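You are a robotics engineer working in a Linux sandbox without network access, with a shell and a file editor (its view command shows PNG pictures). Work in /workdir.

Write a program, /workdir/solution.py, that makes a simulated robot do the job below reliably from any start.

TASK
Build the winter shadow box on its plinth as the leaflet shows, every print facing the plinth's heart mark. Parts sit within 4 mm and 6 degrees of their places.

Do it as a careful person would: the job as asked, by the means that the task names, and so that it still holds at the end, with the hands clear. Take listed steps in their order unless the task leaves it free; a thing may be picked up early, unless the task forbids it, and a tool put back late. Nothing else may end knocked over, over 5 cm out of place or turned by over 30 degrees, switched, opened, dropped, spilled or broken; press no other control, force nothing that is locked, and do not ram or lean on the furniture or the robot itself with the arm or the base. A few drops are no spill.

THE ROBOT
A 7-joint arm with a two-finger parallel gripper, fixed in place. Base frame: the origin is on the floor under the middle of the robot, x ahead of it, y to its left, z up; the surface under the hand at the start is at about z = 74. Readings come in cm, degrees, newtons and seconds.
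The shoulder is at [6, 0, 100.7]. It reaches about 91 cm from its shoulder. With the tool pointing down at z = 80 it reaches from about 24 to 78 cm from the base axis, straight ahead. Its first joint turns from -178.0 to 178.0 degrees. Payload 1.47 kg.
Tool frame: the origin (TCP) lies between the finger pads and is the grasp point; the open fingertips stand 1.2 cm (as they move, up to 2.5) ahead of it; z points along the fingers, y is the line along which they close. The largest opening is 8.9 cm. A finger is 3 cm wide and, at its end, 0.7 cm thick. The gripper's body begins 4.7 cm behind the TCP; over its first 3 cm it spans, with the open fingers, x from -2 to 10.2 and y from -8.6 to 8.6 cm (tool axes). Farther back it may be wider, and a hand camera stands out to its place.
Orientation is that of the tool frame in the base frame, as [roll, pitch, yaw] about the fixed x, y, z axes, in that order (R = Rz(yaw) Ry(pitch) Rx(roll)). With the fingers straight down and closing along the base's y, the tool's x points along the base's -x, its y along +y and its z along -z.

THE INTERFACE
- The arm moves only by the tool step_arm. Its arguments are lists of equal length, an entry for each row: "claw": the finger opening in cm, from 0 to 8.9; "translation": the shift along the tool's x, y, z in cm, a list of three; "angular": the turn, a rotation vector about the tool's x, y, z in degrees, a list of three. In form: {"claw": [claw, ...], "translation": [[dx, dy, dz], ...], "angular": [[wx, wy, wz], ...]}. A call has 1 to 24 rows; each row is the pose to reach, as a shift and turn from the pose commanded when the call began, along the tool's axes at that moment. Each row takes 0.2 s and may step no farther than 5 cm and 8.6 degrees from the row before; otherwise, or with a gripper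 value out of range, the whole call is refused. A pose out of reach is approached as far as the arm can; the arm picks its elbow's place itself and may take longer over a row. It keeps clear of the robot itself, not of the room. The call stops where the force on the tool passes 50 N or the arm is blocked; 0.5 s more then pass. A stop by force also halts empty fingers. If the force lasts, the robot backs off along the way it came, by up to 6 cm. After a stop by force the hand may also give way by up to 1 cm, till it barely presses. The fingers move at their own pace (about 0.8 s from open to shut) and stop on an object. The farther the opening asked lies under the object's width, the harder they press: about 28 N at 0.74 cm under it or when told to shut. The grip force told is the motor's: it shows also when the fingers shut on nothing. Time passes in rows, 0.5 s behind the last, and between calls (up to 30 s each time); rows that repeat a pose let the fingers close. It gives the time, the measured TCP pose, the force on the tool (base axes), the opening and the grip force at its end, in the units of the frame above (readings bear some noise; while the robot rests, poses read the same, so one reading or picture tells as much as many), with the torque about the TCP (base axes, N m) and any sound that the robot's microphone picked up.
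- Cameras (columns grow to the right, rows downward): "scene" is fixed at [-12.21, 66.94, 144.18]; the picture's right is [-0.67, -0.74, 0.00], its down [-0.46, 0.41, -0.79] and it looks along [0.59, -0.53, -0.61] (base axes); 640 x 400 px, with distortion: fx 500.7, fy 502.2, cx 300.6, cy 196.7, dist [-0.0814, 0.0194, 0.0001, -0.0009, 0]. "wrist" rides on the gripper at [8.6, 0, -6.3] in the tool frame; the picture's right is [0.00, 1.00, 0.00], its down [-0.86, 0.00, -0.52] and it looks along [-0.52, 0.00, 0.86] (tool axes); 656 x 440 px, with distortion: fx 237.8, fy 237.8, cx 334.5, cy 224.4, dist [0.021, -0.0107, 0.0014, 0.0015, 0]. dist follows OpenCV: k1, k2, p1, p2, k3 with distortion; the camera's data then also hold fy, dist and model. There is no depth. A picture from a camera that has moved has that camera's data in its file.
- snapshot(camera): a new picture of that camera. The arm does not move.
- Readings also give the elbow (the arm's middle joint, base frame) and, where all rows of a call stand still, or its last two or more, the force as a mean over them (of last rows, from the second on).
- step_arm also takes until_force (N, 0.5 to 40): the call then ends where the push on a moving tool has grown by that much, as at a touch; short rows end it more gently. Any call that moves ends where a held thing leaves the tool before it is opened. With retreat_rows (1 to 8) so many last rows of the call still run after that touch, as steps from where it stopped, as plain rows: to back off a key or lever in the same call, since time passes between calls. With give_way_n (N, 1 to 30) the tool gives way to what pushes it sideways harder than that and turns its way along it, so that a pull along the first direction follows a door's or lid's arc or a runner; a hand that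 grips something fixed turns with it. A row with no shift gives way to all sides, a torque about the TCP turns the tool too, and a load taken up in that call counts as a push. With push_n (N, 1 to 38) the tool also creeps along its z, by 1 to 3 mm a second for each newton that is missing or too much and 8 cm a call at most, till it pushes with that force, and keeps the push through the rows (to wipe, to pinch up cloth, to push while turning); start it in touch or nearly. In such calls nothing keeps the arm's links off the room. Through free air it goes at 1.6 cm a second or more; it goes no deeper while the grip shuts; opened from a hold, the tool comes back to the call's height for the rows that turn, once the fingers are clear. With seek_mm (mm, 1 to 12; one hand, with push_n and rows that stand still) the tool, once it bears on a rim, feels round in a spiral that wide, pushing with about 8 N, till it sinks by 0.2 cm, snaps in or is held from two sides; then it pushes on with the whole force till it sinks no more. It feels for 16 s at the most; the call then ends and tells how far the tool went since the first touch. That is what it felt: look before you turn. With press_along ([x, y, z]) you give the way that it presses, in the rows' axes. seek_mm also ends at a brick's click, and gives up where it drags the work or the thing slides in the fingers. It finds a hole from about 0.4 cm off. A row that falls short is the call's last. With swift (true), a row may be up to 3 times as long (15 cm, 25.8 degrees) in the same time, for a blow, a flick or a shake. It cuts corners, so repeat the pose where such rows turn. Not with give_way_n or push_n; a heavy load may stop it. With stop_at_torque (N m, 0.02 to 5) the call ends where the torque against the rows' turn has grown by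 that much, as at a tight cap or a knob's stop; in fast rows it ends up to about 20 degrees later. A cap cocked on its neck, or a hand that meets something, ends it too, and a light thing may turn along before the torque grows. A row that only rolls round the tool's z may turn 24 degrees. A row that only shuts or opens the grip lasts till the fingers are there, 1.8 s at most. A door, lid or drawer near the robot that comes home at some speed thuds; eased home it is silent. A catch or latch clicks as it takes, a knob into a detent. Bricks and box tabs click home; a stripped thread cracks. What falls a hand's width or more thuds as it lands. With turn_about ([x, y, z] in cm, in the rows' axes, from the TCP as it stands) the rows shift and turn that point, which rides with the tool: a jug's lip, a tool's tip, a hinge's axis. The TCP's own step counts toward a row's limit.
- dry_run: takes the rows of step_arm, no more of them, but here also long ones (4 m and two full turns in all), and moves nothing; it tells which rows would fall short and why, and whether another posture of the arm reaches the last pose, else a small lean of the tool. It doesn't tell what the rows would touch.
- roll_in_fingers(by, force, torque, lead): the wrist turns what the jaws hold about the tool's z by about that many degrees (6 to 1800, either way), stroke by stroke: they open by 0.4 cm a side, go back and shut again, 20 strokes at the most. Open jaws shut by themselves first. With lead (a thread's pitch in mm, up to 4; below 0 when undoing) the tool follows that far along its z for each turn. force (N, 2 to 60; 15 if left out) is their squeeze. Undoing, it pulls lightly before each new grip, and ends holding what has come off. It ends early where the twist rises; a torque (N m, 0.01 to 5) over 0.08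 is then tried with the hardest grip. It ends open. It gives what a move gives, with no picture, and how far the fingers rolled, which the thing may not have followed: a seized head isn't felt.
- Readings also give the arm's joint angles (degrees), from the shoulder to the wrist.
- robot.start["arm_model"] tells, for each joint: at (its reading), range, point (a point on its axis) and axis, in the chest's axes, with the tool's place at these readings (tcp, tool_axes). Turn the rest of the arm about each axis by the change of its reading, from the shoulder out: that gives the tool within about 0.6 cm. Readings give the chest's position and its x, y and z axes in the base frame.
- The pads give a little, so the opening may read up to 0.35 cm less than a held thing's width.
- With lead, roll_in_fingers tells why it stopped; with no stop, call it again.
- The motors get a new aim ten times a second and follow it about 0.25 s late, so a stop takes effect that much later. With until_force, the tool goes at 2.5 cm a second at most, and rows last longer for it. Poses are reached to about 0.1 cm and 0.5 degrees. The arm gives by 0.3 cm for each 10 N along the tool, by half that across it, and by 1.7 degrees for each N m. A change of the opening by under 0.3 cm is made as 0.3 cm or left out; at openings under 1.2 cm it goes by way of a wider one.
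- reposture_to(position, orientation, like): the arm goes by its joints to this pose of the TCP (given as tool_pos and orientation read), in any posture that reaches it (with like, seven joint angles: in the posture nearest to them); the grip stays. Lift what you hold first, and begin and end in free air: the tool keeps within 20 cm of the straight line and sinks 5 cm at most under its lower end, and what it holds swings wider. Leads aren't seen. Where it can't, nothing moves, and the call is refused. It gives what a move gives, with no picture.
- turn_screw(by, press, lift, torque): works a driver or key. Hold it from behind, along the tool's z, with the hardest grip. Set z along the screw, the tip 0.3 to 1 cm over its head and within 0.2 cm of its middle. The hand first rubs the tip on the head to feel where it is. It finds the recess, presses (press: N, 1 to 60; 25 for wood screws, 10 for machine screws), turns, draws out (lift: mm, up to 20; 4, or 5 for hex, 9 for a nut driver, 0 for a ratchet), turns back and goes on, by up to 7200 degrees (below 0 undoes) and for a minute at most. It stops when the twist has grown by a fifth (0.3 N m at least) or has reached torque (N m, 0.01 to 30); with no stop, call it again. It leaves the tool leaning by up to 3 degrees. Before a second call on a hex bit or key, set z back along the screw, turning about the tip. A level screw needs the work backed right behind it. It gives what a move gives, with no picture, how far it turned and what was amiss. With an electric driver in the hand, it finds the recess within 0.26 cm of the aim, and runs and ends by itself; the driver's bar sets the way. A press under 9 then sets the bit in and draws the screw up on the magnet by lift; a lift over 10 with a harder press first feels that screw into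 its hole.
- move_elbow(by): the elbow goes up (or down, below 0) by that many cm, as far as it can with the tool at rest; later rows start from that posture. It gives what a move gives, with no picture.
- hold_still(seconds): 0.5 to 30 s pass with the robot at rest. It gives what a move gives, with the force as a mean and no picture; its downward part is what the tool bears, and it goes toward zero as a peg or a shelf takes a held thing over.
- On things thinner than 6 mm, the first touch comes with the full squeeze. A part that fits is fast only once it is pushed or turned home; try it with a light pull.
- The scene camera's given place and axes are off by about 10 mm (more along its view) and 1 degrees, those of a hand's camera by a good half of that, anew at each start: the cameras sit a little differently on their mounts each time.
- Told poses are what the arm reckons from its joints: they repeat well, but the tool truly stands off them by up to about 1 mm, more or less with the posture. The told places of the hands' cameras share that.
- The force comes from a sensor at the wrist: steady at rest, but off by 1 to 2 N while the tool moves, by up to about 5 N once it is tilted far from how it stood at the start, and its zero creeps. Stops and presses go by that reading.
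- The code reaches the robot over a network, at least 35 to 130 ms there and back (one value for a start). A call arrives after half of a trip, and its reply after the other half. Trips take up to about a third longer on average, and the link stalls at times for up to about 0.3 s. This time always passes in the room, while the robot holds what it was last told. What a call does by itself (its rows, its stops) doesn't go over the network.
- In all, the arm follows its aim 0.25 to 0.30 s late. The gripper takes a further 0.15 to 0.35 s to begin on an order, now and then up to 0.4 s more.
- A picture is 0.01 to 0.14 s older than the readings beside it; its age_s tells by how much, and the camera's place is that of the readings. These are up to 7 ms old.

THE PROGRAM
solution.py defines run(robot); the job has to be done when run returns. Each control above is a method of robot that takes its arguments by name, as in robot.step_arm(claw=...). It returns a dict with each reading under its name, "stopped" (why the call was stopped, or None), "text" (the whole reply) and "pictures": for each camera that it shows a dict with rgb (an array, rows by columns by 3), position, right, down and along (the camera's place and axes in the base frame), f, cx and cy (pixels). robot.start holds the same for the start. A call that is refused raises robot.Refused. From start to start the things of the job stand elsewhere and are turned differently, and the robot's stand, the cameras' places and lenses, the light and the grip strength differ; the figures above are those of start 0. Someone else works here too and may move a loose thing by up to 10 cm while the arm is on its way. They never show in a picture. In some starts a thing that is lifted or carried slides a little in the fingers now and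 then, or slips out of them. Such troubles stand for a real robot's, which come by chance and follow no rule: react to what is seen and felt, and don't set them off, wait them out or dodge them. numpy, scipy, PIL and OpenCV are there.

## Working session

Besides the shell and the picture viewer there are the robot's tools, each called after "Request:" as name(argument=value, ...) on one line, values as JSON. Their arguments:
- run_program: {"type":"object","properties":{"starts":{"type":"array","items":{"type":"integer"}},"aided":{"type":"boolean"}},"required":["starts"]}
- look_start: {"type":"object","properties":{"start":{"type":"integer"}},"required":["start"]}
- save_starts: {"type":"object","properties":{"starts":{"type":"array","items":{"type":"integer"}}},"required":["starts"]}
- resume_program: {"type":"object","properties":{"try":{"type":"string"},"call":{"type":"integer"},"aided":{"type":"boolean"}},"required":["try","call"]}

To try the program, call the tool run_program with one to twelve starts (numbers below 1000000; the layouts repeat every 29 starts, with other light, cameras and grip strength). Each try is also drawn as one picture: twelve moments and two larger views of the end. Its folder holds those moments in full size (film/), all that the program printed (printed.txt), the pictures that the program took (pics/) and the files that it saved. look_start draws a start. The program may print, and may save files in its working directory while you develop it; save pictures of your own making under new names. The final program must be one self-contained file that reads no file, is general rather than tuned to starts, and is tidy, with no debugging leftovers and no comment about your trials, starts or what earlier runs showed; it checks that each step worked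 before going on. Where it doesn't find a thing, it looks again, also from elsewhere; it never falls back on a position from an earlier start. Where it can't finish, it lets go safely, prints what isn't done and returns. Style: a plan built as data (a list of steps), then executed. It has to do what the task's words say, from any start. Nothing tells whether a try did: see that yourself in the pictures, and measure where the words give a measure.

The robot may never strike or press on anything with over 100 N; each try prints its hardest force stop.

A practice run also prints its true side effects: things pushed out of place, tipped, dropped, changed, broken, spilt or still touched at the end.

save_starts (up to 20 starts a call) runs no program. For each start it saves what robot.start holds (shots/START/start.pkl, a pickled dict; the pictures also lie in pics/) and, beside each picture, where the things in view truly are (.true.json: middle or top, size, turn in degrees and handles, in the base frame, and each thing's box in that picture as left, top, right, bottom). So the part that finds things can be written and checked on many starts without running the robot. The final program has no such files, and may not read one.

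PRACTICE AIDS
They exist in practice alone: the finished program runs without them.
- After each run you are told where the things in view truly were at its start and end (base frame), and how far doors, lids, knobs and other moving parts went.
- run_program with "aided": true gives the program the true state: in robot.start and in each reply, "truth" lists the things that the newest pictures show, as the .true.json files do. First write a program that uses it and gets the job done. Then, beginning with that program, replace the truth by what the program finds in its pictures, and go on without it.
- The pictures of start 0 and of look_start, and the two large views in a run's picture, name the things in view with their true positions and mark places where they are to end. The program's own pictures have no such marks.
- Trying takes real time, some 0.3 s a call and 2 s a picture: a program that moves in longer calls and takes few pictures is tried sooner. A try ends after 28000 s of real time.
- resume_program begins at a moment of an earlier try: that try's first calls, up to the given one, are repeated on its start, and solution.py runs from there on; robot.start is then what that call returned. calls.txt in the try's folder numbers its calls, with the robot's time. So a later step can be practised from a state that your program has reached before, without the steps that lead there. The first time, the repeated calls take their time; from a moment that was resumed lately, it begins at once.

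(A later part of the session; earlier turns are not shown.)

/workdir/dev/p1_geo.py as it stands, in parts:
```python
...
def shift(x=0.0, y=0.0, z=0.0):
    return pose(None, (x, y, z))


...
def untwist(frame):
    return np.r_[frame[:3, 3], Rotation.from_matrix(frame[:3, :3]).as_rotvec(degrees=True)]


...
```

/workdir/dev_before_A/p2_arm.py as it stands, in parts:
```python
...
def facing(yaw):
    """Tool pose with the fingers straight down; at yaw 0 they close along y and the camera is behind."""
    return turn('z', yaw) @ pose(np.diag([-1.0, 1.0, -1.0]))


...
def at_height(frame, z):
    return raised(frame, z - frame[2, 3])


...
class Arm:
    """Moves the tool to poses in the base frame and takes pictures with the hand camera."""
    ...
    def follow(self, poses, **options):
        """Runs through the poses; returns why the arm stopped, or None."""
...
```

Request:
run_program(starts=[253,254,255,256,257,259,260,276,279,266,281,287], aided=true)

```text
start 253: the program ran to its end; ended at 777 s after 393 calls; force stops 0; side effects: none; picture: runs/034_start253/film.png
truly, at the start (base frame, cm): night sky panel middle [61.7, 41.5, 80.5], turned -90.0 degrees; snowy hills panel middle [53.2, 41.5, 78.9], turned -90.0 degrees; village panel middle [48.7, 41.5, 78.7], turned -90.0 degrees; fir tree middle [43.2, 45.5, 78.2], turned -90.0 degrees; snowman middle [43.2, 37.5, 78.0], turned -90.0 degrees; side wall middle [56.7, 2.5, 80.5], turned -90.0 degrees; side wall middle [61.7, 2.5, 80.5], turned -90.0 degrees; window frame middle [57.5, 41.5, 80.5], turned -90.0 degrees; heart topper middle [37.7, 45.5, 77.8], turned -90.0 degrees; round topper middle [37.7, 37.5, 77.8], turned -90.0 degrees; battery tea light middle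 [34.9, 15.1, 77.3], turned -75.0 degrees; shadow box lid middle [40.6, -4.6, 76.4], turned 106.0 degrees; slotted plinth middle [46.2, 22.0, 76.0], turned -90.0 degrees; shadow box kit board middle [49.2, 22.0, 75.3], turned -90.0 degrees
truly, at the end (base frame, cm): village panel middle [44.8, 22.0, 79.1], turned -90.0 degrees; snowman middle [42.9, 18.5, 78.4], turned -90.0 degrees; side wall middle [46.3, 28.7, 80.9], turned -180.0 degrees; side wall middle [46.3, 15.2, 80.9], turned -180.0 degrees; window frame middle [40.6, 22.0, 80.9], turned -90.0 degrees; heart topper middle [46.2, 24.4, 89.1], turned -90.0 degrees; round topper middle [46.2, 19.6, 89.1], turned -90.0 degrees; shadow box lid middle [46.2, 22.0, 86.5], turned 90.0 degrees; slotted plinth middle [46.2, 22.0, 76.0], turned -90.0 degrees; shadow box kit board middle [49.2, 22.0, 75.3], turned -90.0 degrees
The shadow box is built.

start 254: the program ran to its end; ended at 758 s after 381 calls; force stops 0; side effects: none; picture: runs/034_start254/film.png
truly, at the start (base frame, cm): night sky panel middle [51.7, 36.5, 80.5], turned -90.0 degrees; snowy hills panel middle [43.2, 36.5, 78.9], turned -90.0 degrees; village panel middle [38.7, 36.5, 78.7], turned -90.0 degrees; fir tree middle [33.2, 40.5, 78.2], turned -90.0 degrees; snowman middle [33.2, 32.5, 78.0], turned -90.0 degrees; side wall middle [46.7, -2.5, 80.5], turned -90.0 degrees; side wall middle [51.7, -2.5, 80.5], turned -90.0 degrees; window frame middle [47.5, 36.5, 80.5], turned -90.0 degrees; heart topper middle [27.7, 40.5, 77.8], turned -90.0 degrees; round topper middle [27.7, 32.5, 77.8], turned -90.0 degrees; battery tea light middle [40.1, -7.2, 77.3], turned 64.0 degrees; shadow box lid middle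 [27.7, -4.9, 76.3], turned 99.0 degrees; slotted plinth middle [36.2, 17.0, 76.0], turned -90.0 degrees; shadow box kit board middle [39.2, 17.0, 75.3], turned -90.0 degrees; shadow box leaflet middle [71.8, 16.0, 87.3], turned -106.0 degrees
truly, at the end (base frame, cm): side wall middle [36.2, 23.7, 80.9], turned 180.0 degrees; window frame middle [30.6, 16.9, 80.9], turned -90.0 degrees; heart topper middle [36.2, 19.4, 89.1], turned -90.0 degrees; round topper middle [36.2, 14.6, 89.1], turned -90.0 degrees; shadow box lid middle [36.2, 17.0, 86.5], turned 90.0 degrees; slotted plinth middle [36.2, 17.0, 76.0], turned -90.0 degrees; shadow box kit board middle [39.2, 17.0, 75.3], turned -90.0 degrees
The shadow box is built.

start 255: the program ran to its end; ended at 821 s after 431 calls; force stops 0; side effects: none; picture: runs/034_start255/film.png
truly, at the start (base frame, cm): night sky panel middle [51.7, 36.5, 80.5], turned -90.0 degrees; snowy hills panel middle [43.2, 36.5, 78.9], turned -90.0 degrees; village panel middle [38.7, 36.5, 78.7], turned -90.0 degrees; fir tree middle [33.2, 40.5, 78.2], turned -90.0 degrees; snowman middle [33.2, 32.5, 78.0], turned -90.0 degrees; side wall middle [46.7, -2.5, 80.5], turned -90.0 degrees; side wall middle [51.7, -2.5, 80.5], turned -90.0 degrees; window frame middle [47.5, 36.5, 80.5], turned -90.0 degrees; heart topper middle [27.7, 40.5, 77.8], turned -90.0 degrees; round topper middle [27.7, 32.5, 77.8], turned -90.0 degrees; battery tea light middle [27.2, 5.6, 77.3], turned 92.0 degrees; shadow box lid middle [29.3, -8.0, 76.4], turned -103.0 degrees
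truly, at the end (base frame, cm): snowman middle [32.8, 13.6, 78.4], turned -89.0 degrees; side wall middle [36.2, 23.7, 80.9], turned -180.0 degrees; side wall middle [36.2, 10.2, 80.9], turned 180.0 degrees; window frame middle [30.6, 16.9, 80.9], turned -90.0 degrees; heart topper middle [36.3, 19.5, 89.1], turned -90.0 degrees; round topper middle [36.3, 14.7, 89.1], turned -90.0 degrees; shadow box lid middle [36.3, 17.1, 86.5], turned -90.0 degrees; slotted plinth middle [36.2, 17.0, 76.0], turned -90.0 degrees; shadow box kit board middle [39.2, 17.0, 75.3], turned -90.0 degrees; shadow box leaflet middle [66.9, 22.5, 87.3], turned -88.0 degrees
set the fir tree in its slot: the fir tree does not go in
The shadow box is built.

start 256: the program ran to its end; ended at 768 s after 390 calls; force stops 0; side effects: none; picture: runs/034_start256/film.png
truly, at the start (base frame, cm): night sky panel middle [51.7, 36.5, 80.5], turned -90.0 degrees; snowy hills panel middle [43.2, 36.5, 78.9], turned -90.0 degrees; village panel middle [38.7, 36.5, 78.7], turned -90.0 degrees; fir tree middle [33.2, 40.5, 78.2], turned -90.0 degrees; snowman middle [33.2, 32.5, 78.0], turned -90.0 degrees; side wall middle [46.7, -2.5, 80.5], turned -90.0 degrees; side wall middle [51.7, -2.5, 80.5], turned -90.0 degrees; window frame middle [47.5, 36.5, 80.5], turned -90.0 degrees; heart topper middle [27.7, 40.5, 77.8], turned -90.0 degrees; round topper middle [27.7, 32.5, 77.8], turned -90.0 degrees; battery tea light middle [25.2, 17.6, 77.3], turned 156.0 degrees; shadow box lid middle [31.8, -7.3, 76.4], turned -40.0 degrees; shadow box kit board middle [39.2, 17.0, 75.3], turned -90.0 degrees; slotted plinth middle [36.2, 17.0, 76.0], turned -90.0 degrees
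truly, at the end (base frame, cm): side wall middle [36.2, 23.8, 80.9], turned 180.0 degrees; side wall middle [36.2, 10.3, 80.9], turned -180.0 degrees; window frame middle [30.6, 17.0, 80.9], turned -90.0 degrees; heart topper middle [36.2, 19.5, 89.1], turned -90.0 degrees; round topper middle [36.3, 14.7, 89.1], turned -90.0 degrees; shadow box lid middle [36.2, 17.1, 86.5], turned 90.0 degrees; slotted plinth middle [36.2, 17.0, 76.0], turned -90.0 degrees; shadow box kit board middle [39.2, 17.0, 75.3], turned -90.0 degrees; shadow box leaflet middle [66.2, 11.7, 87.3], turned -91.0 degrees
The shadow box is built.

start 257: the program ran to its end; ended at 735 s after 379 calls; force stops 0; side effects: none; picture: runs/034_start257/film.png
truly, at the start (base frame, cm): night sky panel middle [61.7, 46.5, 80.5], turned -90.0 degrees; snowy hills panel middle [53.2, 46.5, 78.9], turned -90.0 degrees; village panel middle [48.7, 46.5, 78.7], turned -90.0 degrees; fir tree middle [43.2, 50.5, 78.2], turned -90.0 degrees; snowman middle [43.2, 42.5, 78.0], turned -90.0 degrees; side wall middle [56.7, 7.5, 80.5], turned -90.0 degrees; side wall middle [61.7, 7.5, 80.5], turned -90.0 degrees; window frame middle [57.5, 46.5, 80.5], turned -90.0 degrees; heart topper middle [37.7, 50.5, 77.8], turned -90.0 degrees; round topper middle [37.7, 42.5, 77.8], turned -90.0 degrees; battery tea light middle [59.4, 35.3, 77.3], turned 52.0 degrees; shadow box lid middle [38.8, 7.5, 76.4], turned 18.0 degrees
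truly, at the end (base frame, cm): side wall middle [46.2, 33.8, 80.9], turned -180.0 degrees; window frame middle [40.6, 27.0, 80.9], turned -90.0 degrees; heart topper middle [46.4, 29.5, 89.1], turned -90.0 degrees; round topper middle [46.4, 24.7, 89.1], turned -90.0 degrees; shadow box lid middle [46.4, 27.1, 86.5], turned 90.0 degrees; slotted plinth middle [46.2, 27.0, 76.0], turned -90.0 degrees; shadow box kit board middle [49.2, 27.0, 75.3], turned -90.0 degrees; shadow box leaflet middle [78.3, 29.2, 87.3], turned -97.0 degrees
The shadow box is built.

start 259: the program ran to its end; ended at 763 s after 390 calls; force stops 0; side effects: none; picture: runs/034_start259/film.png
truly, at the start (base frame, cm): night sky panel middle [51.7, 51.5, 80.5], turned -90.0 degrees; snowy hills panel middle [43.2, 51.5, 78.9], turned -90.0 degrees; village panel middle [38.7, 51.5, 78.7], turned -90.0 degrees; fir tree middle [33.2, 55.5, 78.2], turned -90.0 degrees; snowman middle [33.2, 47.5, 78.0], turned -90.0 degrees; side wall middle [46.7, 12.5, 80.5], turned -90.0 degrees; side wall middle [51.7, 12.5, 80.5], turned -90.0 degrees; window frame middle [47.5, 51.5, 80.5], turned -90.0 degrees; heart topper middle [27.7, 55.5, 77.8], turned -90.0 degrees; round topper middle [27.7, 47.5, 77.8], turned -90.0 degrees; battery tea light middle [48.0, 29.5, 77.3], turned -4.0 degrees; shadow box lid middle [34.9, 14.7, 76.4], turned -9.0 degrees; slotted plinth middle [36.2, 32.0, 76.0], turned -90.0 degrees; shadow box kit board middle [39.2, 32.0, 75.3], turned -90.0 degrees
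truly, at the end (base frame, cm): snowman middle [32.7, 28.6, 78.4], turned -90.0 degrees; side wall middle [36.2, 38.7, 80.9], turned -180.0 degrees; side wall middle [36.2, 25.2, 80.9], turned 180.0 degrees; window frame middle [30.5, 32.0, 80.9], turned -90.0 degrees; heart topper middle [36.2, 34.4, 89.1], turned -90.0 degrees; round topper middle [36.2, 29.6, 89.1], turned -90.0 degrees; shadow box lid middle [36.2, 32.0, 86.5], turned 90.0 degrees; slotted plinth middle [36.1, 32.0, 76.0], turned -90.0 degrees; shadow box kit board middle [39.2, 32.0, 75.3], turned -90.0 degrees
The shadow box is built.

start 260: the program ran to its end; ended at 749 s after 380 calls; force stops 0; side effects: none; picture: runs/034_start260/film.png
truly, at the start (base frame, cm): night sky panel middle [56.7, 41.5, 80.5], turned -90.0 degrees; snowy hills panel middle [48.2, 41.5, 78.9], turned -90.0 degrees; village panel middle [43.7, 41.5, 78.7], turned -90.0 degrees; fir tree middle [38.2, 45.5, 78.2], turned -90.0 degrees; snowman middle [38.2, 37.5, 78.0], turned -90.0 degrees; side wall middle [51.7, 2.5, 80.5], turned -90.0 degrees; side wall middle [56.7, 2.5, 80.5], turned -90.0 degrees; window frame middle [52.5, 41.5, 80.5], turned -90.0 degrees; heart topper middle [32.7, 45.5, 77.8], turned -90.0 degrees; round topper middle [32.7, 37.5, 77.8], turned -90.0 degrees; battery tea light middle [54.4, 29.0, 77.3], turned -78.0 degrees; shadow box lid middle [33.7, -4.9, 76.2], turned -63.0 degrees; slotted plinth middle [41.2, 22.0, 76.0], turned -90.0 degrees; shadow box kit board middle [44.2, 22.0, 75.3], turned -90.0 degrees
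truly, at the end (base frame, cm): side wall middle [41.2, 28.8, 80.9], turned 180.0 degrees; side wall middle [41.2, 15.3, 80.9], turned 180.0 degrees; window frame middle [35.6, 22.0, 80.9], turned -90.0 degrees; heart topper middle [41.3, 24.4, 89.1], turned -91.0 degrees; round topper middle [41.3, 19.6, 89.1], turned -90.0 degrees; shadow box lid middle [41.3, 22.0, 86.5], turned -90.0 degrees; slotted plinth middle [41.2, 22.0, 76.0], turned -90.0 degrees; shadow box kit board middle [44.2, 22.0, 75.3], turned -90.0 degrees
The shadow box is built.

start 276: the program ran to its end; ended at 899 s after 449 calls; force stops 0; side effects: none; picture: runs/034_start276/film.png
truly, at the start (base frame, cm): night sky panel middle [51.7, 41.5, 80.5], turned -90.0 degrees; snowy hills panel middle [43.2, 41.5, 78.9], turned -90.0 degrees; village panel middle [38.7, 41.5, 78.7], turned -90.0 degrees; fir tree middle [33.2, 45.5, 78.2], turned -90.0 degrees; snowman middle [33.2, 37.5, 78.0], turned -90.0 degrees; side wall middle [46.7, 2.5, 80.5], turned -90.0 degrees; side wall middle [51.7, 2.5, 80.5], turned -90.0 degrees; window frame middle [47.5, 41.5, 80.5], turned -90.0 degrees; heart topper middle [27.7, 45.5, 77.8], turned -90.0 degrees; round topper middle [27.7, 37.5, 77.8], turned -90.0 degrees; battery tea light middle [58.7, 15.3, 75.8], turned 90.0 degrees; shadow box lid middle [29.7, 4.2, 76.4], turned -162.0 degrees; slotted plinth middle [36.2, 22.0, 76.0], turned -90.0 degrees; shadow box kit board middle [39.2, 22.0, 75.3], turned -90.0 degrees; shadow box leaflet middle [73.0, 25.2, 87.3], turned -91.0 degrees
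truly, at the end (base frame, cm): side wall middle [36.2, 28.8, 80.9], turned -180.0 degrees; side wall middle [36.2, 15.2, 80.9], turned -180.0 degrees; window frame middle [30.5, 22.0, 80.9], turned -90.0 degrees; heart topper middle [36.2, 24.4, 89.1], turned -90.0 degrees; round topper middle [36.2, 19.6, 89.1], turned -90.0 degrees; shadow box lid middle [36.2, 22.0, 86.5], turned -90.0 degrees; slotted plinth middle [36.2, 22.0, 76.0], turned -90.0 degrees; shadow box kit board middle [39.2, 22.0, 75.3], turned -90.0 degrees
The shadow box is built.

start 279: the program ran to its end; ended at 909 s after 472 calls; force stops 0; side effects: none; picture: runs/034_start279/film.png
truly, at the start (base frame, cm): night sky panel middle [51.7, 41.5, 80.5], turned -90.0 degrees; snowy hills panel middle [43.2, 41.5, 78.9], turned -90.0 degrees; village panel middle [38.7, 41.5, 78.7], turned -90.0 degrees; fir tree middle [33.2, 45.5, 78.2], turned -90.0 degrees; snowman middle [33.2, 37.5, 78.0], turned -90.0 degrees; side wall middle [46.7, 2.5, 80.5], turned -90.0 degrees; side wall middle [51.7, 2.5, 80.5], turned -90.0 degrees; window frame middle [47.5, 41.5, 80.5], turned -90.0 degrees; heart topper middle [27.7, 45.5, 77.8], turned -90.0 degrees; round topper middle [27.7, 37.5, 77.8], turned -90.0 degrees; battery tea light middle [59.0, 22.7, 75.8], turned -90.0 degrees; shadow box lid middle [28.9, 2.9, 76.4], turned -66.0 degrees; slotted plinth middle [36.2, 22.0, 76.0], turned -90.0 degrees; shadow box kit board middle [39.2, 22.0, 75.3], turned -90.0 degrees
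truly, at the end (base frame, cm): village panel middle [34.7, 22.0, 79.1], turned -90.0 degrees; snowman middle [32.7, 18.6, 78.4], turned -90.0 degrees; side wall middle [36.2, 28.7, 80.9], turned -180.0 degrees; side wall middle [36.2, 15.2, 80.9], turned -180.0 degrees; window frame middle [30.6, 21.9, 80.9], turned -90.0 degrees; heart topper middle [36.3, 24.4, 89.1], turned -90.0 degrees; round topper middle [36.3, 19.6, 89.1], turned -90.0 degrees; shadow box lid middle [36.3, 22.0, 86.5], turned -90.0 degrees; slotted plinth middle [36.1, 22.0, 76.0], turned -90.0 degrees; shadow box kit board middle [39.2, 22.0, 75.3], turned -90.0 degrees
The shadow box is built.

start 266: the program ran to its end; ended at 811 s after 416 calls; force stops 0; side effects: none; picture: runs/034_start266/film.png
truly, at the start (base frame, cm): night sky panel middle [51.7, 41.5, 80.5], turned -90.0 degrees; snowy hills panel middle [43.2, 41.5, 78.9], turned -90.0 degrees; village panel middle [38.7, 41.5, 78.7], turned -90.0 degrees; fir tree middle [33.2, 45.5, 78.2], turned -90.0 degrees; snowman middle [33.2, 37.5, 78.0], turned -90.0 degrees; side wall middle [46.7, 2.5, 80.5], turned -90.0 degrees; side wall middle [51.7, 2.5, 80.5], turned -90.0 degrees; window frame middle [47.5, 41.5, 80.5], turned -90.0 degrees; heart topper middle [27.7, 45.5, 77.8], turned -90.0 degrees; round topper middle [27.7, 37.5, 77.8], turned -90.0 degrees; battery tea light middle [22.7, 21.7, 76.8], turned 130.0 degrees; shadow box lid middle [36.5, 2.5, 76.4], turned 168.0 degrees; slotted plinth middle [36.2, 22.0, 76.0], turned -90.0 degrees; shadow box kit board middle [39.2, 22.0, 75.3], turned -90.0 degrees
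truly, at the end (base frame, cm): side wall middle [36.2, 28.7, 80.9], turned -180.0 degrees; heart topper middle [36.3, 24.5, 89.1], turned -90.0 degrees; round topper middle [36.4, 19.7, 89.1], turned -90.0 degrees; shadow box lid middle [36.3, 22.1, 86.5], turned -90.0 degrees; slotted plinth middle [36.2, 22.0, 76.0], turned -90.0 degrees; shadow box kit board middle [39.2, 22.0, 75.3], turned -90.0 degrees
The shadow box is built.

start 281: the program ran to its end; ended at 816 s after 424 calls; force stops 0; side effects: none; picture: runs/034_start281/film.png
truly, at the start (base frame, cm): night sky panel middle [56.7, 46.5, 80.5], turned -90.0 degrees; snowy hills panel middle [48.2, 46.5, 78.9], turned -90.0 degrees; village panel middle [43.7, 46.5, 78.7], turned -90.0 degrees; fir tree middle [38.2, 50.5, 78.2], turned -90.0 degrees; snowman middle [38.2, 42.5, 78.0], turned -90.0 degrees; side wall middle [51.7, 7.5, 80.5], turned -90.0 degrees; side wall middle [56.7, 7.5, 80.5], turned -90.0 degrees; window frame middle [52.5, 46.5, 80.5], turned -90.0 degrees; heart topper middle [32.7, 50.5, 77.8], turned -90.0 degrees; round topper middle [32.7, 42.5, 77.8], turned -90.0 degrees; battery tea light middle [60.7, 17.2, 76.8], turned -53.0 degrees; shadow box lid middle [38.2, 7.5, 76.4], turned -90.0 degrees; slotted plinth middle [41.2, 27.0, 76.0], turned -90.0 degrees; shadow box kit board middle [44.2, 27.0, 75.3], turned -90.0 degrees
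truly, at the end (base frame, cm): side wall middle [41.2, 33.8, 80.9], turned 180.0 degrees; window frame middle [35.6, 27.1, 80.9], turned -90.0 degrees; heart topper middle [41.3, 29.4, 89.1], turned -90.0 degrees; round topper middle [41.3, 24.6, 89.1], turned -90.0 degrees; shadow box lid middle [41.3, 27.0, 86.5], turned -90.0 degrees; slotted plinth middle [41.2, 27.0, 76.0], turned -90.0 degrees; shadow box kit board middle [44.2, 27.0, 75.3], turned -90.0 degrees
set the tea light in its well: the tea light slipped out
The shadow box is built.

start 287: the program ran to its end; ended at 855 s after 454 calls; force stops 0; side effects: none; picture: runs/034_start287/film.png
truly, at the start (base frame, cm): night sky panel middle [66.7, 41.5, 80.5], turned -90.0 degrees; snowy hills panel middle [58.2, 41.5, 78.9], turned -90.0 degrees; village panel middle [53.7, 41.5, 78.7], turned -90.0 degrees; fir tree middle [48.2, 45.5, 78.2], turned -90.0 degrees; snowman middle [48.2, 37.5, 78.0], turned -90.0 degrees; side wall middle [61.7, 2.5, 80.5], turned -90.0 degrees; side wall middle [66.7, 2.5, 80.5], turned -90.0 degrees; window frame middle [62.5, 41.5, 80.5], turned -90.0 degrees; heart topper middle [42.7, 45.5, 77.8], turned -90.0 degrees; round topper middle [42.7, 37.5, 77.8], turned -90.0 degrees; battery tea light middle [63.3, 31.1, 77.3], turned 41.0 degrees; shadow box lid middle [42.4, 1.3, 76.4], turned 95.0 degrees; slotted plinth middle [51.2, 22.0, 76.0], turned -90.0 degrees; shadow box kit board middle [54.2, 22.0, 75.3], turned -90.0 degrees
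truly, at the end (base frame, cm): side wall middle [51.2, 28.8, 80.9], turned 180.0 degrees; side wall middle [51.1, 15.3, 80.9], turned -180.0 degrees; window frame middle [45.6, 22.0, 80.9], turned -90.0 degrees; heart topper middle [51.2, 24.5, 89.1], turned -90.0 degrees; round topper middle [51.2, 19.6, 89.1], turned -90.0 degrees; shadow box lid middle [51.2, 22.1, 86.5], turned 90.0 degrees; slotted plinth middle [51.2, 22.0, 76.0], turned -90.0 degrees; shadow box kit board middle [54.2, 22.0, 75.3], turned -90.0 degrees
set the heart topper in its slot: the heart topper does not go in
The shadow box is built.
```

```bash
cd /workdir; awk '/== set the fir/,/== set the village/' runs/034_start255/out.txt; grep plinth runs/034_start255/out.txt | head -3; echo ------; awk '/== put the lid/,/== take the hand/' runs/034_start287/out.txt; grep plinth runs/034_start287/out.txt | head -3; python3 dev/st.py 034
```

```text
[47] == set the fir tree in its slot 82.0
[51]   match [ 0.06 -0.02 -0.05  0.   -1.16  0.  ] 0.49 | fir tree [-2.99 23.48  1.25] tilt 0 yaw -90.0
[55] took fir tree 0.3 yaw -90 pitch 0 [57.5, 15.7, -1.4, 123.5, 0.5, 40.8, -34.3]
[59] BUMP [-2.88  8.18  0.69] [0.  0.9 0.2] 0.3 stopped in row 6: the force on the tool changed by as much as was asked; the commanded pose now lies on the row's line, as far along as the tool got
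[63]   set_down [-2.7  3.4  0. ] 0 hold [-0.    0.    5.38] yaw -90 pitch 0
[64]   inhand [-0.03  0.3   0.1 ] tilt 0
[68]   REGRIP 0.3
[69]   inhand [-0.05  0.41  0.11] tilt 0
[72]   set_down [-2.7  3.4  0. ] 0 hold [ 0.   -0.    4.26] yaw -90 pitch 0
[73]   inhand [-0.06  0.38  0.1 ] tilt 0
[80] TROUBLE lower_in the fir tree does not go in
[81] let_go True [-3.32  3.15  3.79] | fir tree [-3.31  3.48  2.45] tilt 1 yaw -90.0
[87]   lower_in [ 0.04 -0.    0.01] [-0.3 -0.4  0.6]
[103]   NEAR fir tree [-2.62  3.83  2.9 ] [ 0. -0.  0.] 0.43 | fir tree [-2.61  3.78  2.95] tilt 0 yaw -90.0
[108] took fir tree 0.3 yaw -90 pitch 0 [44.7, -11.0, -7.9, 152.8, -2.3, 37.7, -51.6]
[110]   lift_to 2.5
[112]   set_down [-2.7  3.4  0. ] 0 hold [-0.    0.    4.34] yaw -90 pitch 0
[113]   inhand [-0.01 -0.03  0.1 ] tilt 0
[117]   lower_in [-0.03 -0.   -0.01] [-0.5 -0.5  3.3]
[122]   match [ 0.04 -0.1  -0.05  0.   -0.63 -0.  ] 0.52 | fir tree [-3.41  3.28  1.65] tilt 0 yaw -90.0
[122] == set the village in its slot 211.6
[0] == find the plinth 0.0
[22] plinth [36.22 17.03 76.95  0.    0.    0.05] 1.0 [-0.51 -0.42 -0.08  0.13  0.24  0.08]
------
[325] == put the lid on 633.4
[337]   pose lid 3 [ -8.82 -20.75  -0.73] 1.5 4 0.54 | shadow box lid [ -8.75 -20.74  -0.62] tilt 0 yaw 95.0
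[343]   pose lid 3 [ -8.76 -20.72  -0.66] 0.8 5 0.65 | shadow box lid [ -8.75 -20.74  -0.62] tilt 0 yaw 95.0
[346]   match [ 0.03 -0.02  0.    0.    0.    0.  ] 0.77 | shadow box lid [ -8.75 -20.74  -0.62] tilt 0 yaw 95.0
[349] took lid 1.79 yaw -85 pitch 1 [10.8, -3.5, -9.2, 149.6, 0.2, 34.3, -93.1]
[351]   lift_to 1.6
[352]   match [-0.02  0.   -0.1  -0.74 -0.1   0.04] 0.65 | shadow box lid [-0.08 -0.02 12.48] tilt 1 yaw 90.0
[355]   lower_in [-0.07  0.03 -0.04] [0.3 0.5 0.1]
[362]   match [-0.1  -0.    0.03  0.93  0.68 -0.09] 0.72 | shadow box lid [-0.08 -0.02  9.48] tilt 0 yaw 90.0
[362]   handle True [-0.05 -0.   10.92 -0.   -0.   -0.66]
[362] == set the round topper in its slot 683.6
[366]   match [ 0.09 -0.07 -0.25  0.   -0.66  0.  ] 0.74 | round topper [-8.5  15.46  0.78] tilt 0 yaw -90.0
[370] took round topper 0.31 yaw -90 pitch 0 [35.3, 21.8, 11.0, 114.7, -5.9, 44.0, -40.3]
[378]   set_down [ 0.5  -2.41 10.92] 0 hold [-0.   -0.    4.31] yaw -91 pitch 0
[379]   inhand [-0.01 -0.02 -0.04] tilt 1
[383]   lower_in [ 0.14  0.01 -0.05] [0.5 0.  2.9]
[388]   match [ 0.08 -0.01  0.16  0.   -0.26 -0.  ] 0.69 | round topper [ 0.02 -2.42 12.08] tilt 1 yaw -90.0
[388] == set the heart topper in its slot 733.9
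[392]   match [ 0.05 -0.09 -0.19 -0.    0.68  0.  ] 0.5 | heart topper [-8.52 23.46  0.78] tilt 0 yaw -90.0
[396] took heart topper 0.27 yaw -90 pitch 0 [35.1, 32.9, 18.8, 98.6, -12.9, 50.5, -30.6]
[403]   set_down [ 0.56  2.39 10.92] 0 hold [-0.   -0.    4.33] yaw -91 pitch 0
[404]   inhand [-0.01 -0.02  0.01] tilt 0
[411] TROUBLE lower_in the heart topper does not go in
[412] let_go True [-0.14  2.47 14.73] | heart topper [-0.18  2.48 12.88] tilt 0 yaw -91.0
[418]   lower_in [ 0.05  0.01 -0.03] [0.2 0.7 0.9]
[434]   NEAR heart topper [ 0.58  2.4  13.5 ] [-0.  1. -1.] 0.65 | heart topper [ 0.62  2.38 13.38] tilt 0 yaw -91.0
[439] took heart topper 0.27 yaw -91 pitch 1 [19.2, 10.9, 9.6, 107.0, -2.0, 62.7, -59.2]
[441]   lift_to 2.6
[443]   set_down [ 0.56  2.39 10.92] 0 hold [-0.   -0.    4.35] yaw -91 pitch 0
[444]   inhand [0.03 0.05 0.01] tilt 0
[448]   lower_in [ 0.07  0.07 -0.02] [0.3 0.2 3.3]
[453]   match [0.08 0.03 0.02 0.   0.75 0.  ] 0.77 | heart topper [ 0.02  2.48 12.08] tilt 1 yaw -90.0
[453] == take the hand away 852.9
[0] == find the plinth 0.0
[22] plinth [51.18 22.02 77.02 -0.    0.   -0.09] 0.99 [ 0.52  0.91  0.77 -0.3   0.03 -0.23]
snowman [(3, 6), (4, 6)] z 0.0 0.04 |F|max [2.4 1.9 4.7] inhand [ 0.01 -0.02] [0.04 0.04]
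fir [(3, 8), (4, 4), (7, 1)] z -0.0 0.03 |F|max [1.5 1.4 4.5] inhand [0.01 0.01] [0.03 0.11]
village [(3, 11), (4, 1)] z 0.0 0.04 |F|max [1.3 1.  2.8] inhand [-0.01 -0.02] [0.03 0.05]
snowy [(3, 6), (4, 6)] z -0.0 0.04 |F|max [0.9 3.3 4.1] inhand [0.02 0.02] [0.04 0.09]
tea [(3, 11), (4, 1)] z 0.68 0.78 |F|max [2.8 0.4 4.5] inhand  
night [(3, 11), (4, 1)] z 0.0 0.02 |F|max [0.6 1.3 4.4] inhand [ 0.01 -0.03] [0.04 0.06]
left [(3, 10), (4, 2)] z 0.0 0.04 |F|max [1.6 0.9 5. ] inhand [0.03 0.  ] [0.04 0.05]
right [(3, 12)] z 0.0 0.03 |F|max [0.7 0.9 1.1] inhand [-0.   -0.02] [0.04 0.05]
window [(3, 6), (4, 6)] z 0.6 0.7 |F|max [1.9 1.2 3.6] inhand [ 0.   -0.01] [0.03 0.04]
lid [(3, 12)] z -0.03 0.02 |F|max [0.7 0.9 1.2] inhand  
round [(3, 9), (4, 3)] z -0.01 0.01 |F|max [0.7 0.8 4.4] inhand [ 0.01 -0.03] [0.03 0.04]
heart [(3, 10), (4, 2), (7, 1)] z -0.0 0.05 |F|max [0.7 0.9 3.5] inhand [-0.   -0.01] [0.04 0.04]
[[-0.03 -0.05  0.1   4.  ]
 [-0.04 -0.    0.12  4.  ]
 [ 0.04 -0.07  0.07  4.  ]
 [-0.02  0.02  0.11  4.  ]
 [ 0.03 -0.01  0.16  4.  ]
 [-0.03  0.05  0.13  4.  ]
 [ 0.01 -0.01  0.03  3.  ]
 [ 0.02 -0.05  0.11  3.  ]
 [ 0.02  0.05  0.11  3.  ]
 [ 0.   -0.07  0.03  3.  ]]
```

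View /workdir/runs/034_start287/film.png

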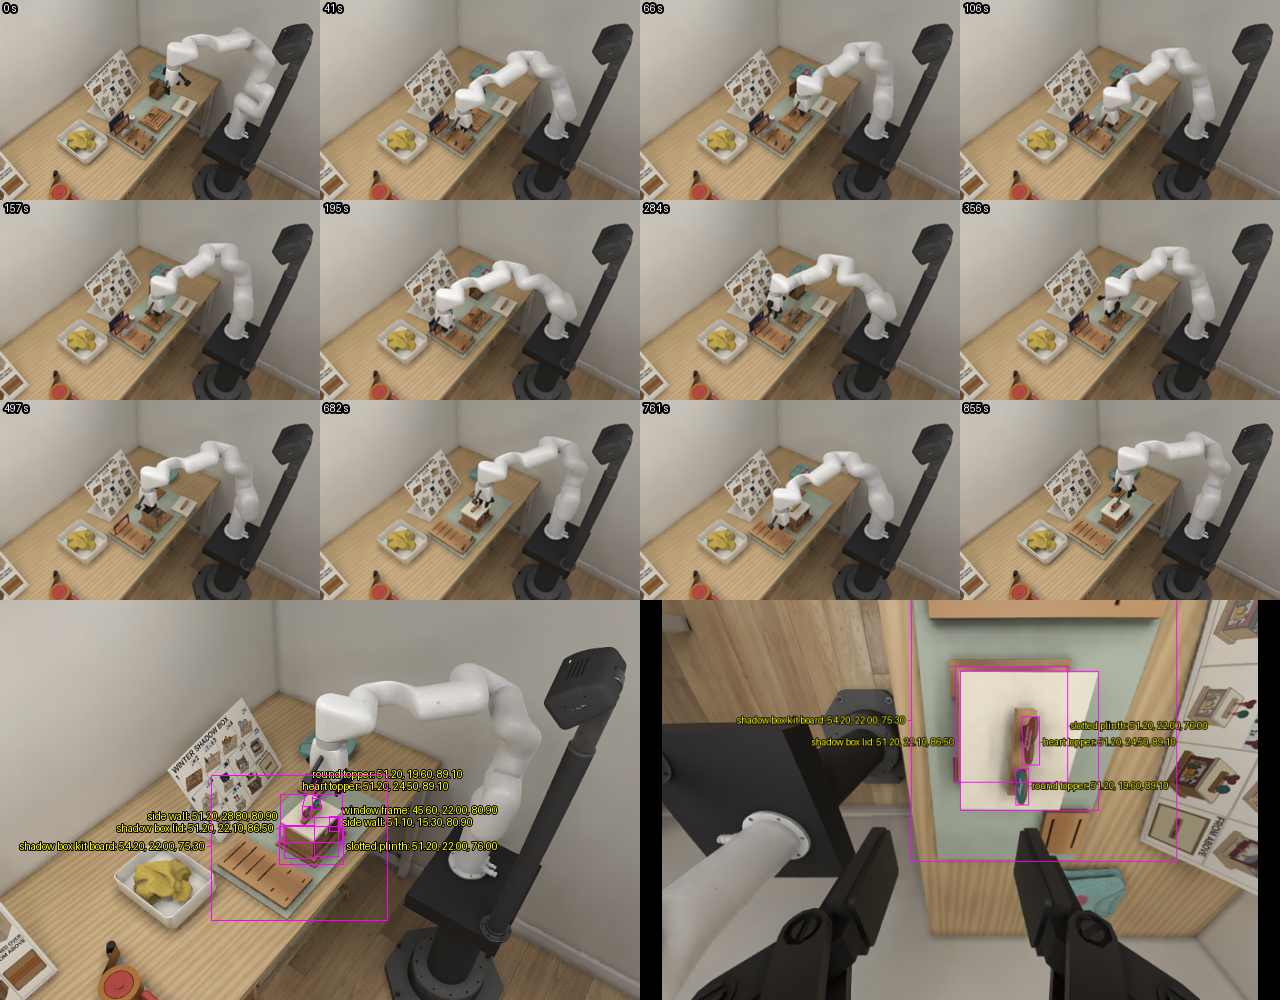

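```bash
cd /workdir && sed -n 400,416p runs/034_start287/calls.txt | cut -c1-420; echo; sed -n 72,84p runs/034_start255/calls.txt | cut -c1-420; ls runs/034_start287 | head -20
```

```text
400 762.8 s step_arm
401 766.4 s step_arm
402 768.3 s step_arm
403 769.5 s step_arm
404 769.6 s snapshot
405 770.8 s step_arm
406 772.0 s step_arm
407 773.5 s step_arm
408 777.6 s step_arm
409 781.8 s step_arm
410 786.0 s step_arm
411 790.2 s step_arm
412 790.2 s snapshot
413 791.8 s step_arm
414 792.8 s step_arm
415 794.0 s step_arm
416 795.1 s step_arm

72 130.1 s step_arm
73 130.2 s snapshot
74 131.4 s step_arm
75 132.8 s step_arm
76 134.3 s step_arm
77 138.5 s step_arm
78 142.7 s step_arm
79 145.3 s step_arm
80 147.9 s step_arm
81 148.0 s snapshot
82 149.6 s step_arm
83 150.8 s step_arm
84 152.2 s step_arm
calls.txt
film
film.png
log.pkl
out.txt
pics
printed.txt
solution.py
```

```bash
cd /workdir && cat > dev/x_dbg.py <<'EOF'

def run(robot):
    np.set_printoptions(precision=2,suppress=True,linewidth=200)
    arm=Arm(robot);arm.claw=0
    def rep(tag):
        r=robot.snapshot(camera='wrist')
        T={t['name']:t for t in r.get('truth') or [] if 'centre' in t}
        print(tag,untwist(arm.tool@facing(90))[:6],arm.force,arm.reply['wrist_torque'],arm.width,(arm.reply['stopped'] or '')[:40],[(k[:12],T[k]['centre'],T[k]['tilt'],T[k]['yaw']) for k in T if 'heart' in k or 'lid' in k or 'fir' in k])
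    rep('start')
    base=arm.tool.copy()
    print(robot.start['text'][:900])
    for radius in (0.12,0.22):
        h=at_height(base,arm.tool[2,3])
        spiral = [shift(min(0.2, radius, 0.05 * k) * math.cos(k * math.pi / 4),min(radius, 0.07 * k) * math.sin(k * math.pi / 4)) for k in range(1, 17)] + [shift()] * 2
        arm.follow([o@h for o in spiral],push_n=4,until_force=12);rep('spiral')
    arm.follow([arm.aim]*6,push_n=8);rep('push8')
    arm.follow([arm.aim]*6,push_n=12);rep('push12')
EOF
cat dev/p1_geo.py dev/p2_arm.py dev/x_dbg.py > solution.py
```

```text
(no output)
```

Request:
resume_program(try="034_start287", call=407, aided=true)

```text
start 287: the program ran to its end; ended at 786 s after 9 calls; force stops 0; side effects: scene heart is still touched; picture: runs/035_start287/film.png
truly, at the start (base frame, cm): night sky panel middle [66.7, 41.5, 80.5], turned -90.0 degrees; snowy hills panel middle [58.2, 41.5, 78.9], turned -90.0 degrees; village panel middle [53.7, 41.5, 78.7], turned -90.0 degrees; fir tree middle [48.2, 45.5, 78.2], turned -90.0 degrees; snowman middle [48.2, 37.5, 78.0], turned -90.0 degrees; side wall middle [61.7, 2.5, 80.5], turned -90.0 degrees; side wall middle [66.7, 2.5, 80.5], turned -90.0 degrees; window frame middle [62.5, 41.5, 80.5], turned -90.0 degrees; heart topper middle [42.7, 45.5, 77.8], turned -90.0 degrees; round topper middle [42.7, 37.5, 77.8], turned -90.0 degrees; battery tea light middle [63.3, 31.1, 77.3], turned 41.0 degrees; shadow box lid middle [42.4, 1.3, 76.4], turned 95.0 degrees; slotted plinth middle [51.2, 22.0, 76.0], turned -90.0 degrees; shadow box kit board middle [54.2, 22.0, 75.3], turned -90.0 degrees
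truly, at the end (base frame, cm): side wall middle [51.2, 28.8, 80.9], turned 180.0 degrees; side wall middle [51.1, 15.3, 80.9], turned -180.0 degrees; window frame middle [45.5, 22.1, 80.9], turned -90.0 degrees; heart topper middle [51.1, 24.4, 89.5], turned -90.0 degrees; round topper middle [51.1, 19.5, 89.1], turned -90.0 degrees; shadow box lid middle [51.0, 21.9, 86.5], turned 90.0 degrees; slotted plinth middle [51.2, 22.0, 76.0], turned -90.0 degrees; shadow box kit board middle [54.2, 22.0, 75.3], turned -90.0 degrees; shadow box leaflet middle [87.3, 21.7, 87.3], turned -80.0 degrees
start [ 51.14  24.48  92.26  -0.31   0.47 179.3 ] [0.4 0.3 0.5] [-0.11, 0.03, -0.01] 0.27 stopped in row 5: the force on the tool  [('fir tree', [47.8, 25.4, 78.6], 0, -90.0), ('heart topper', [51.1, 24.5, 90.4], 0, -91.0), ('shadow box l', [51.3, 22.0, 86.5], 0, 90.0)]
time: 773.5
tool_pos: [51.14, 24.48, 92.26]
orientation: [179.8, 0.3, 89.3]
contact_force: [0.4, 0.3, 0.5]
wrist_torque: [-0.11, 0.03, -0.01]
gripper_width: 0.27
finger_force: 25.5
joint angles: [12.7, 11.1, 16.9, 111.4, -4.2, 58.0, -57.8]
elbow: [16.0, 3.8, 128.5]
joints allow a turn about the tool's z of: [230.0, -120.0]
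chest position: [0.02, -0.0, 100.7]
chest axes: [[1.0, 0.0, 0.0], [0.0, 1.0, 0.0], [0.0, 0.0, 1.0]]
stopped in row 5: the force on the tool changed by as much as was asked; the commanded pose now lies on the row's line, as far along as the tool got
spiral [ 51.21  24.46  92.23  -0.78   0.01 179.  ] [0.  0.5 4.2] [-0.1, 0.1, -0.01] 0.27  [('fir tree', [47.8, 25.4, 78.6], 0, -90.0), ('heart topper', [51.2, 24.5, 90.4], 0, -91.0), ('shadow box l', [51.4, 22.0, 86.5], 0, 90.0)]
spiral [ 51.19  24.44  92.23  -0.31   0.47 179.4 ] [1.2 0.  4.2] [-0.13, 0.05, -0.01] 0.27  [('fir tree', [47.8, 25.4, 78.6], 0, -90.0), ('heart topper', [51.2, 24.4, 90.4], 0, -91.0), ('shadow box l', [51.3, 21.9, 86.5], 0, 90.0)]
push8 [ 51.19  24.48  92.21  -0.63   0.32 179.5 ] [0.3 0.8 7. ] [-0.09, 0.04, -0.01] 0.27  [('fir tree', [47.8, 25.4, 78.6], 0, -90.0), ('heart topper', [51.2, 24.5, 90.4], 0, -90.0), ('shadow box l', [51.3, 22.0, 86.5], 0, 90.0)]
push12 [ 51.06  24.41  91.32  -0.15   0.63 179.5 ] [0.6 0.8 0.1] [-0.14, 0.09, 0.0] 0.27  [('fir tree', [47.8, 25.4, 78.6], 0, -90.0), ('heart topper', [51.1, 24.4, 89.5], 1, -90.0), ('shadow box l', [51.0, 21.9, 86.5], 0, 90.0)]
```

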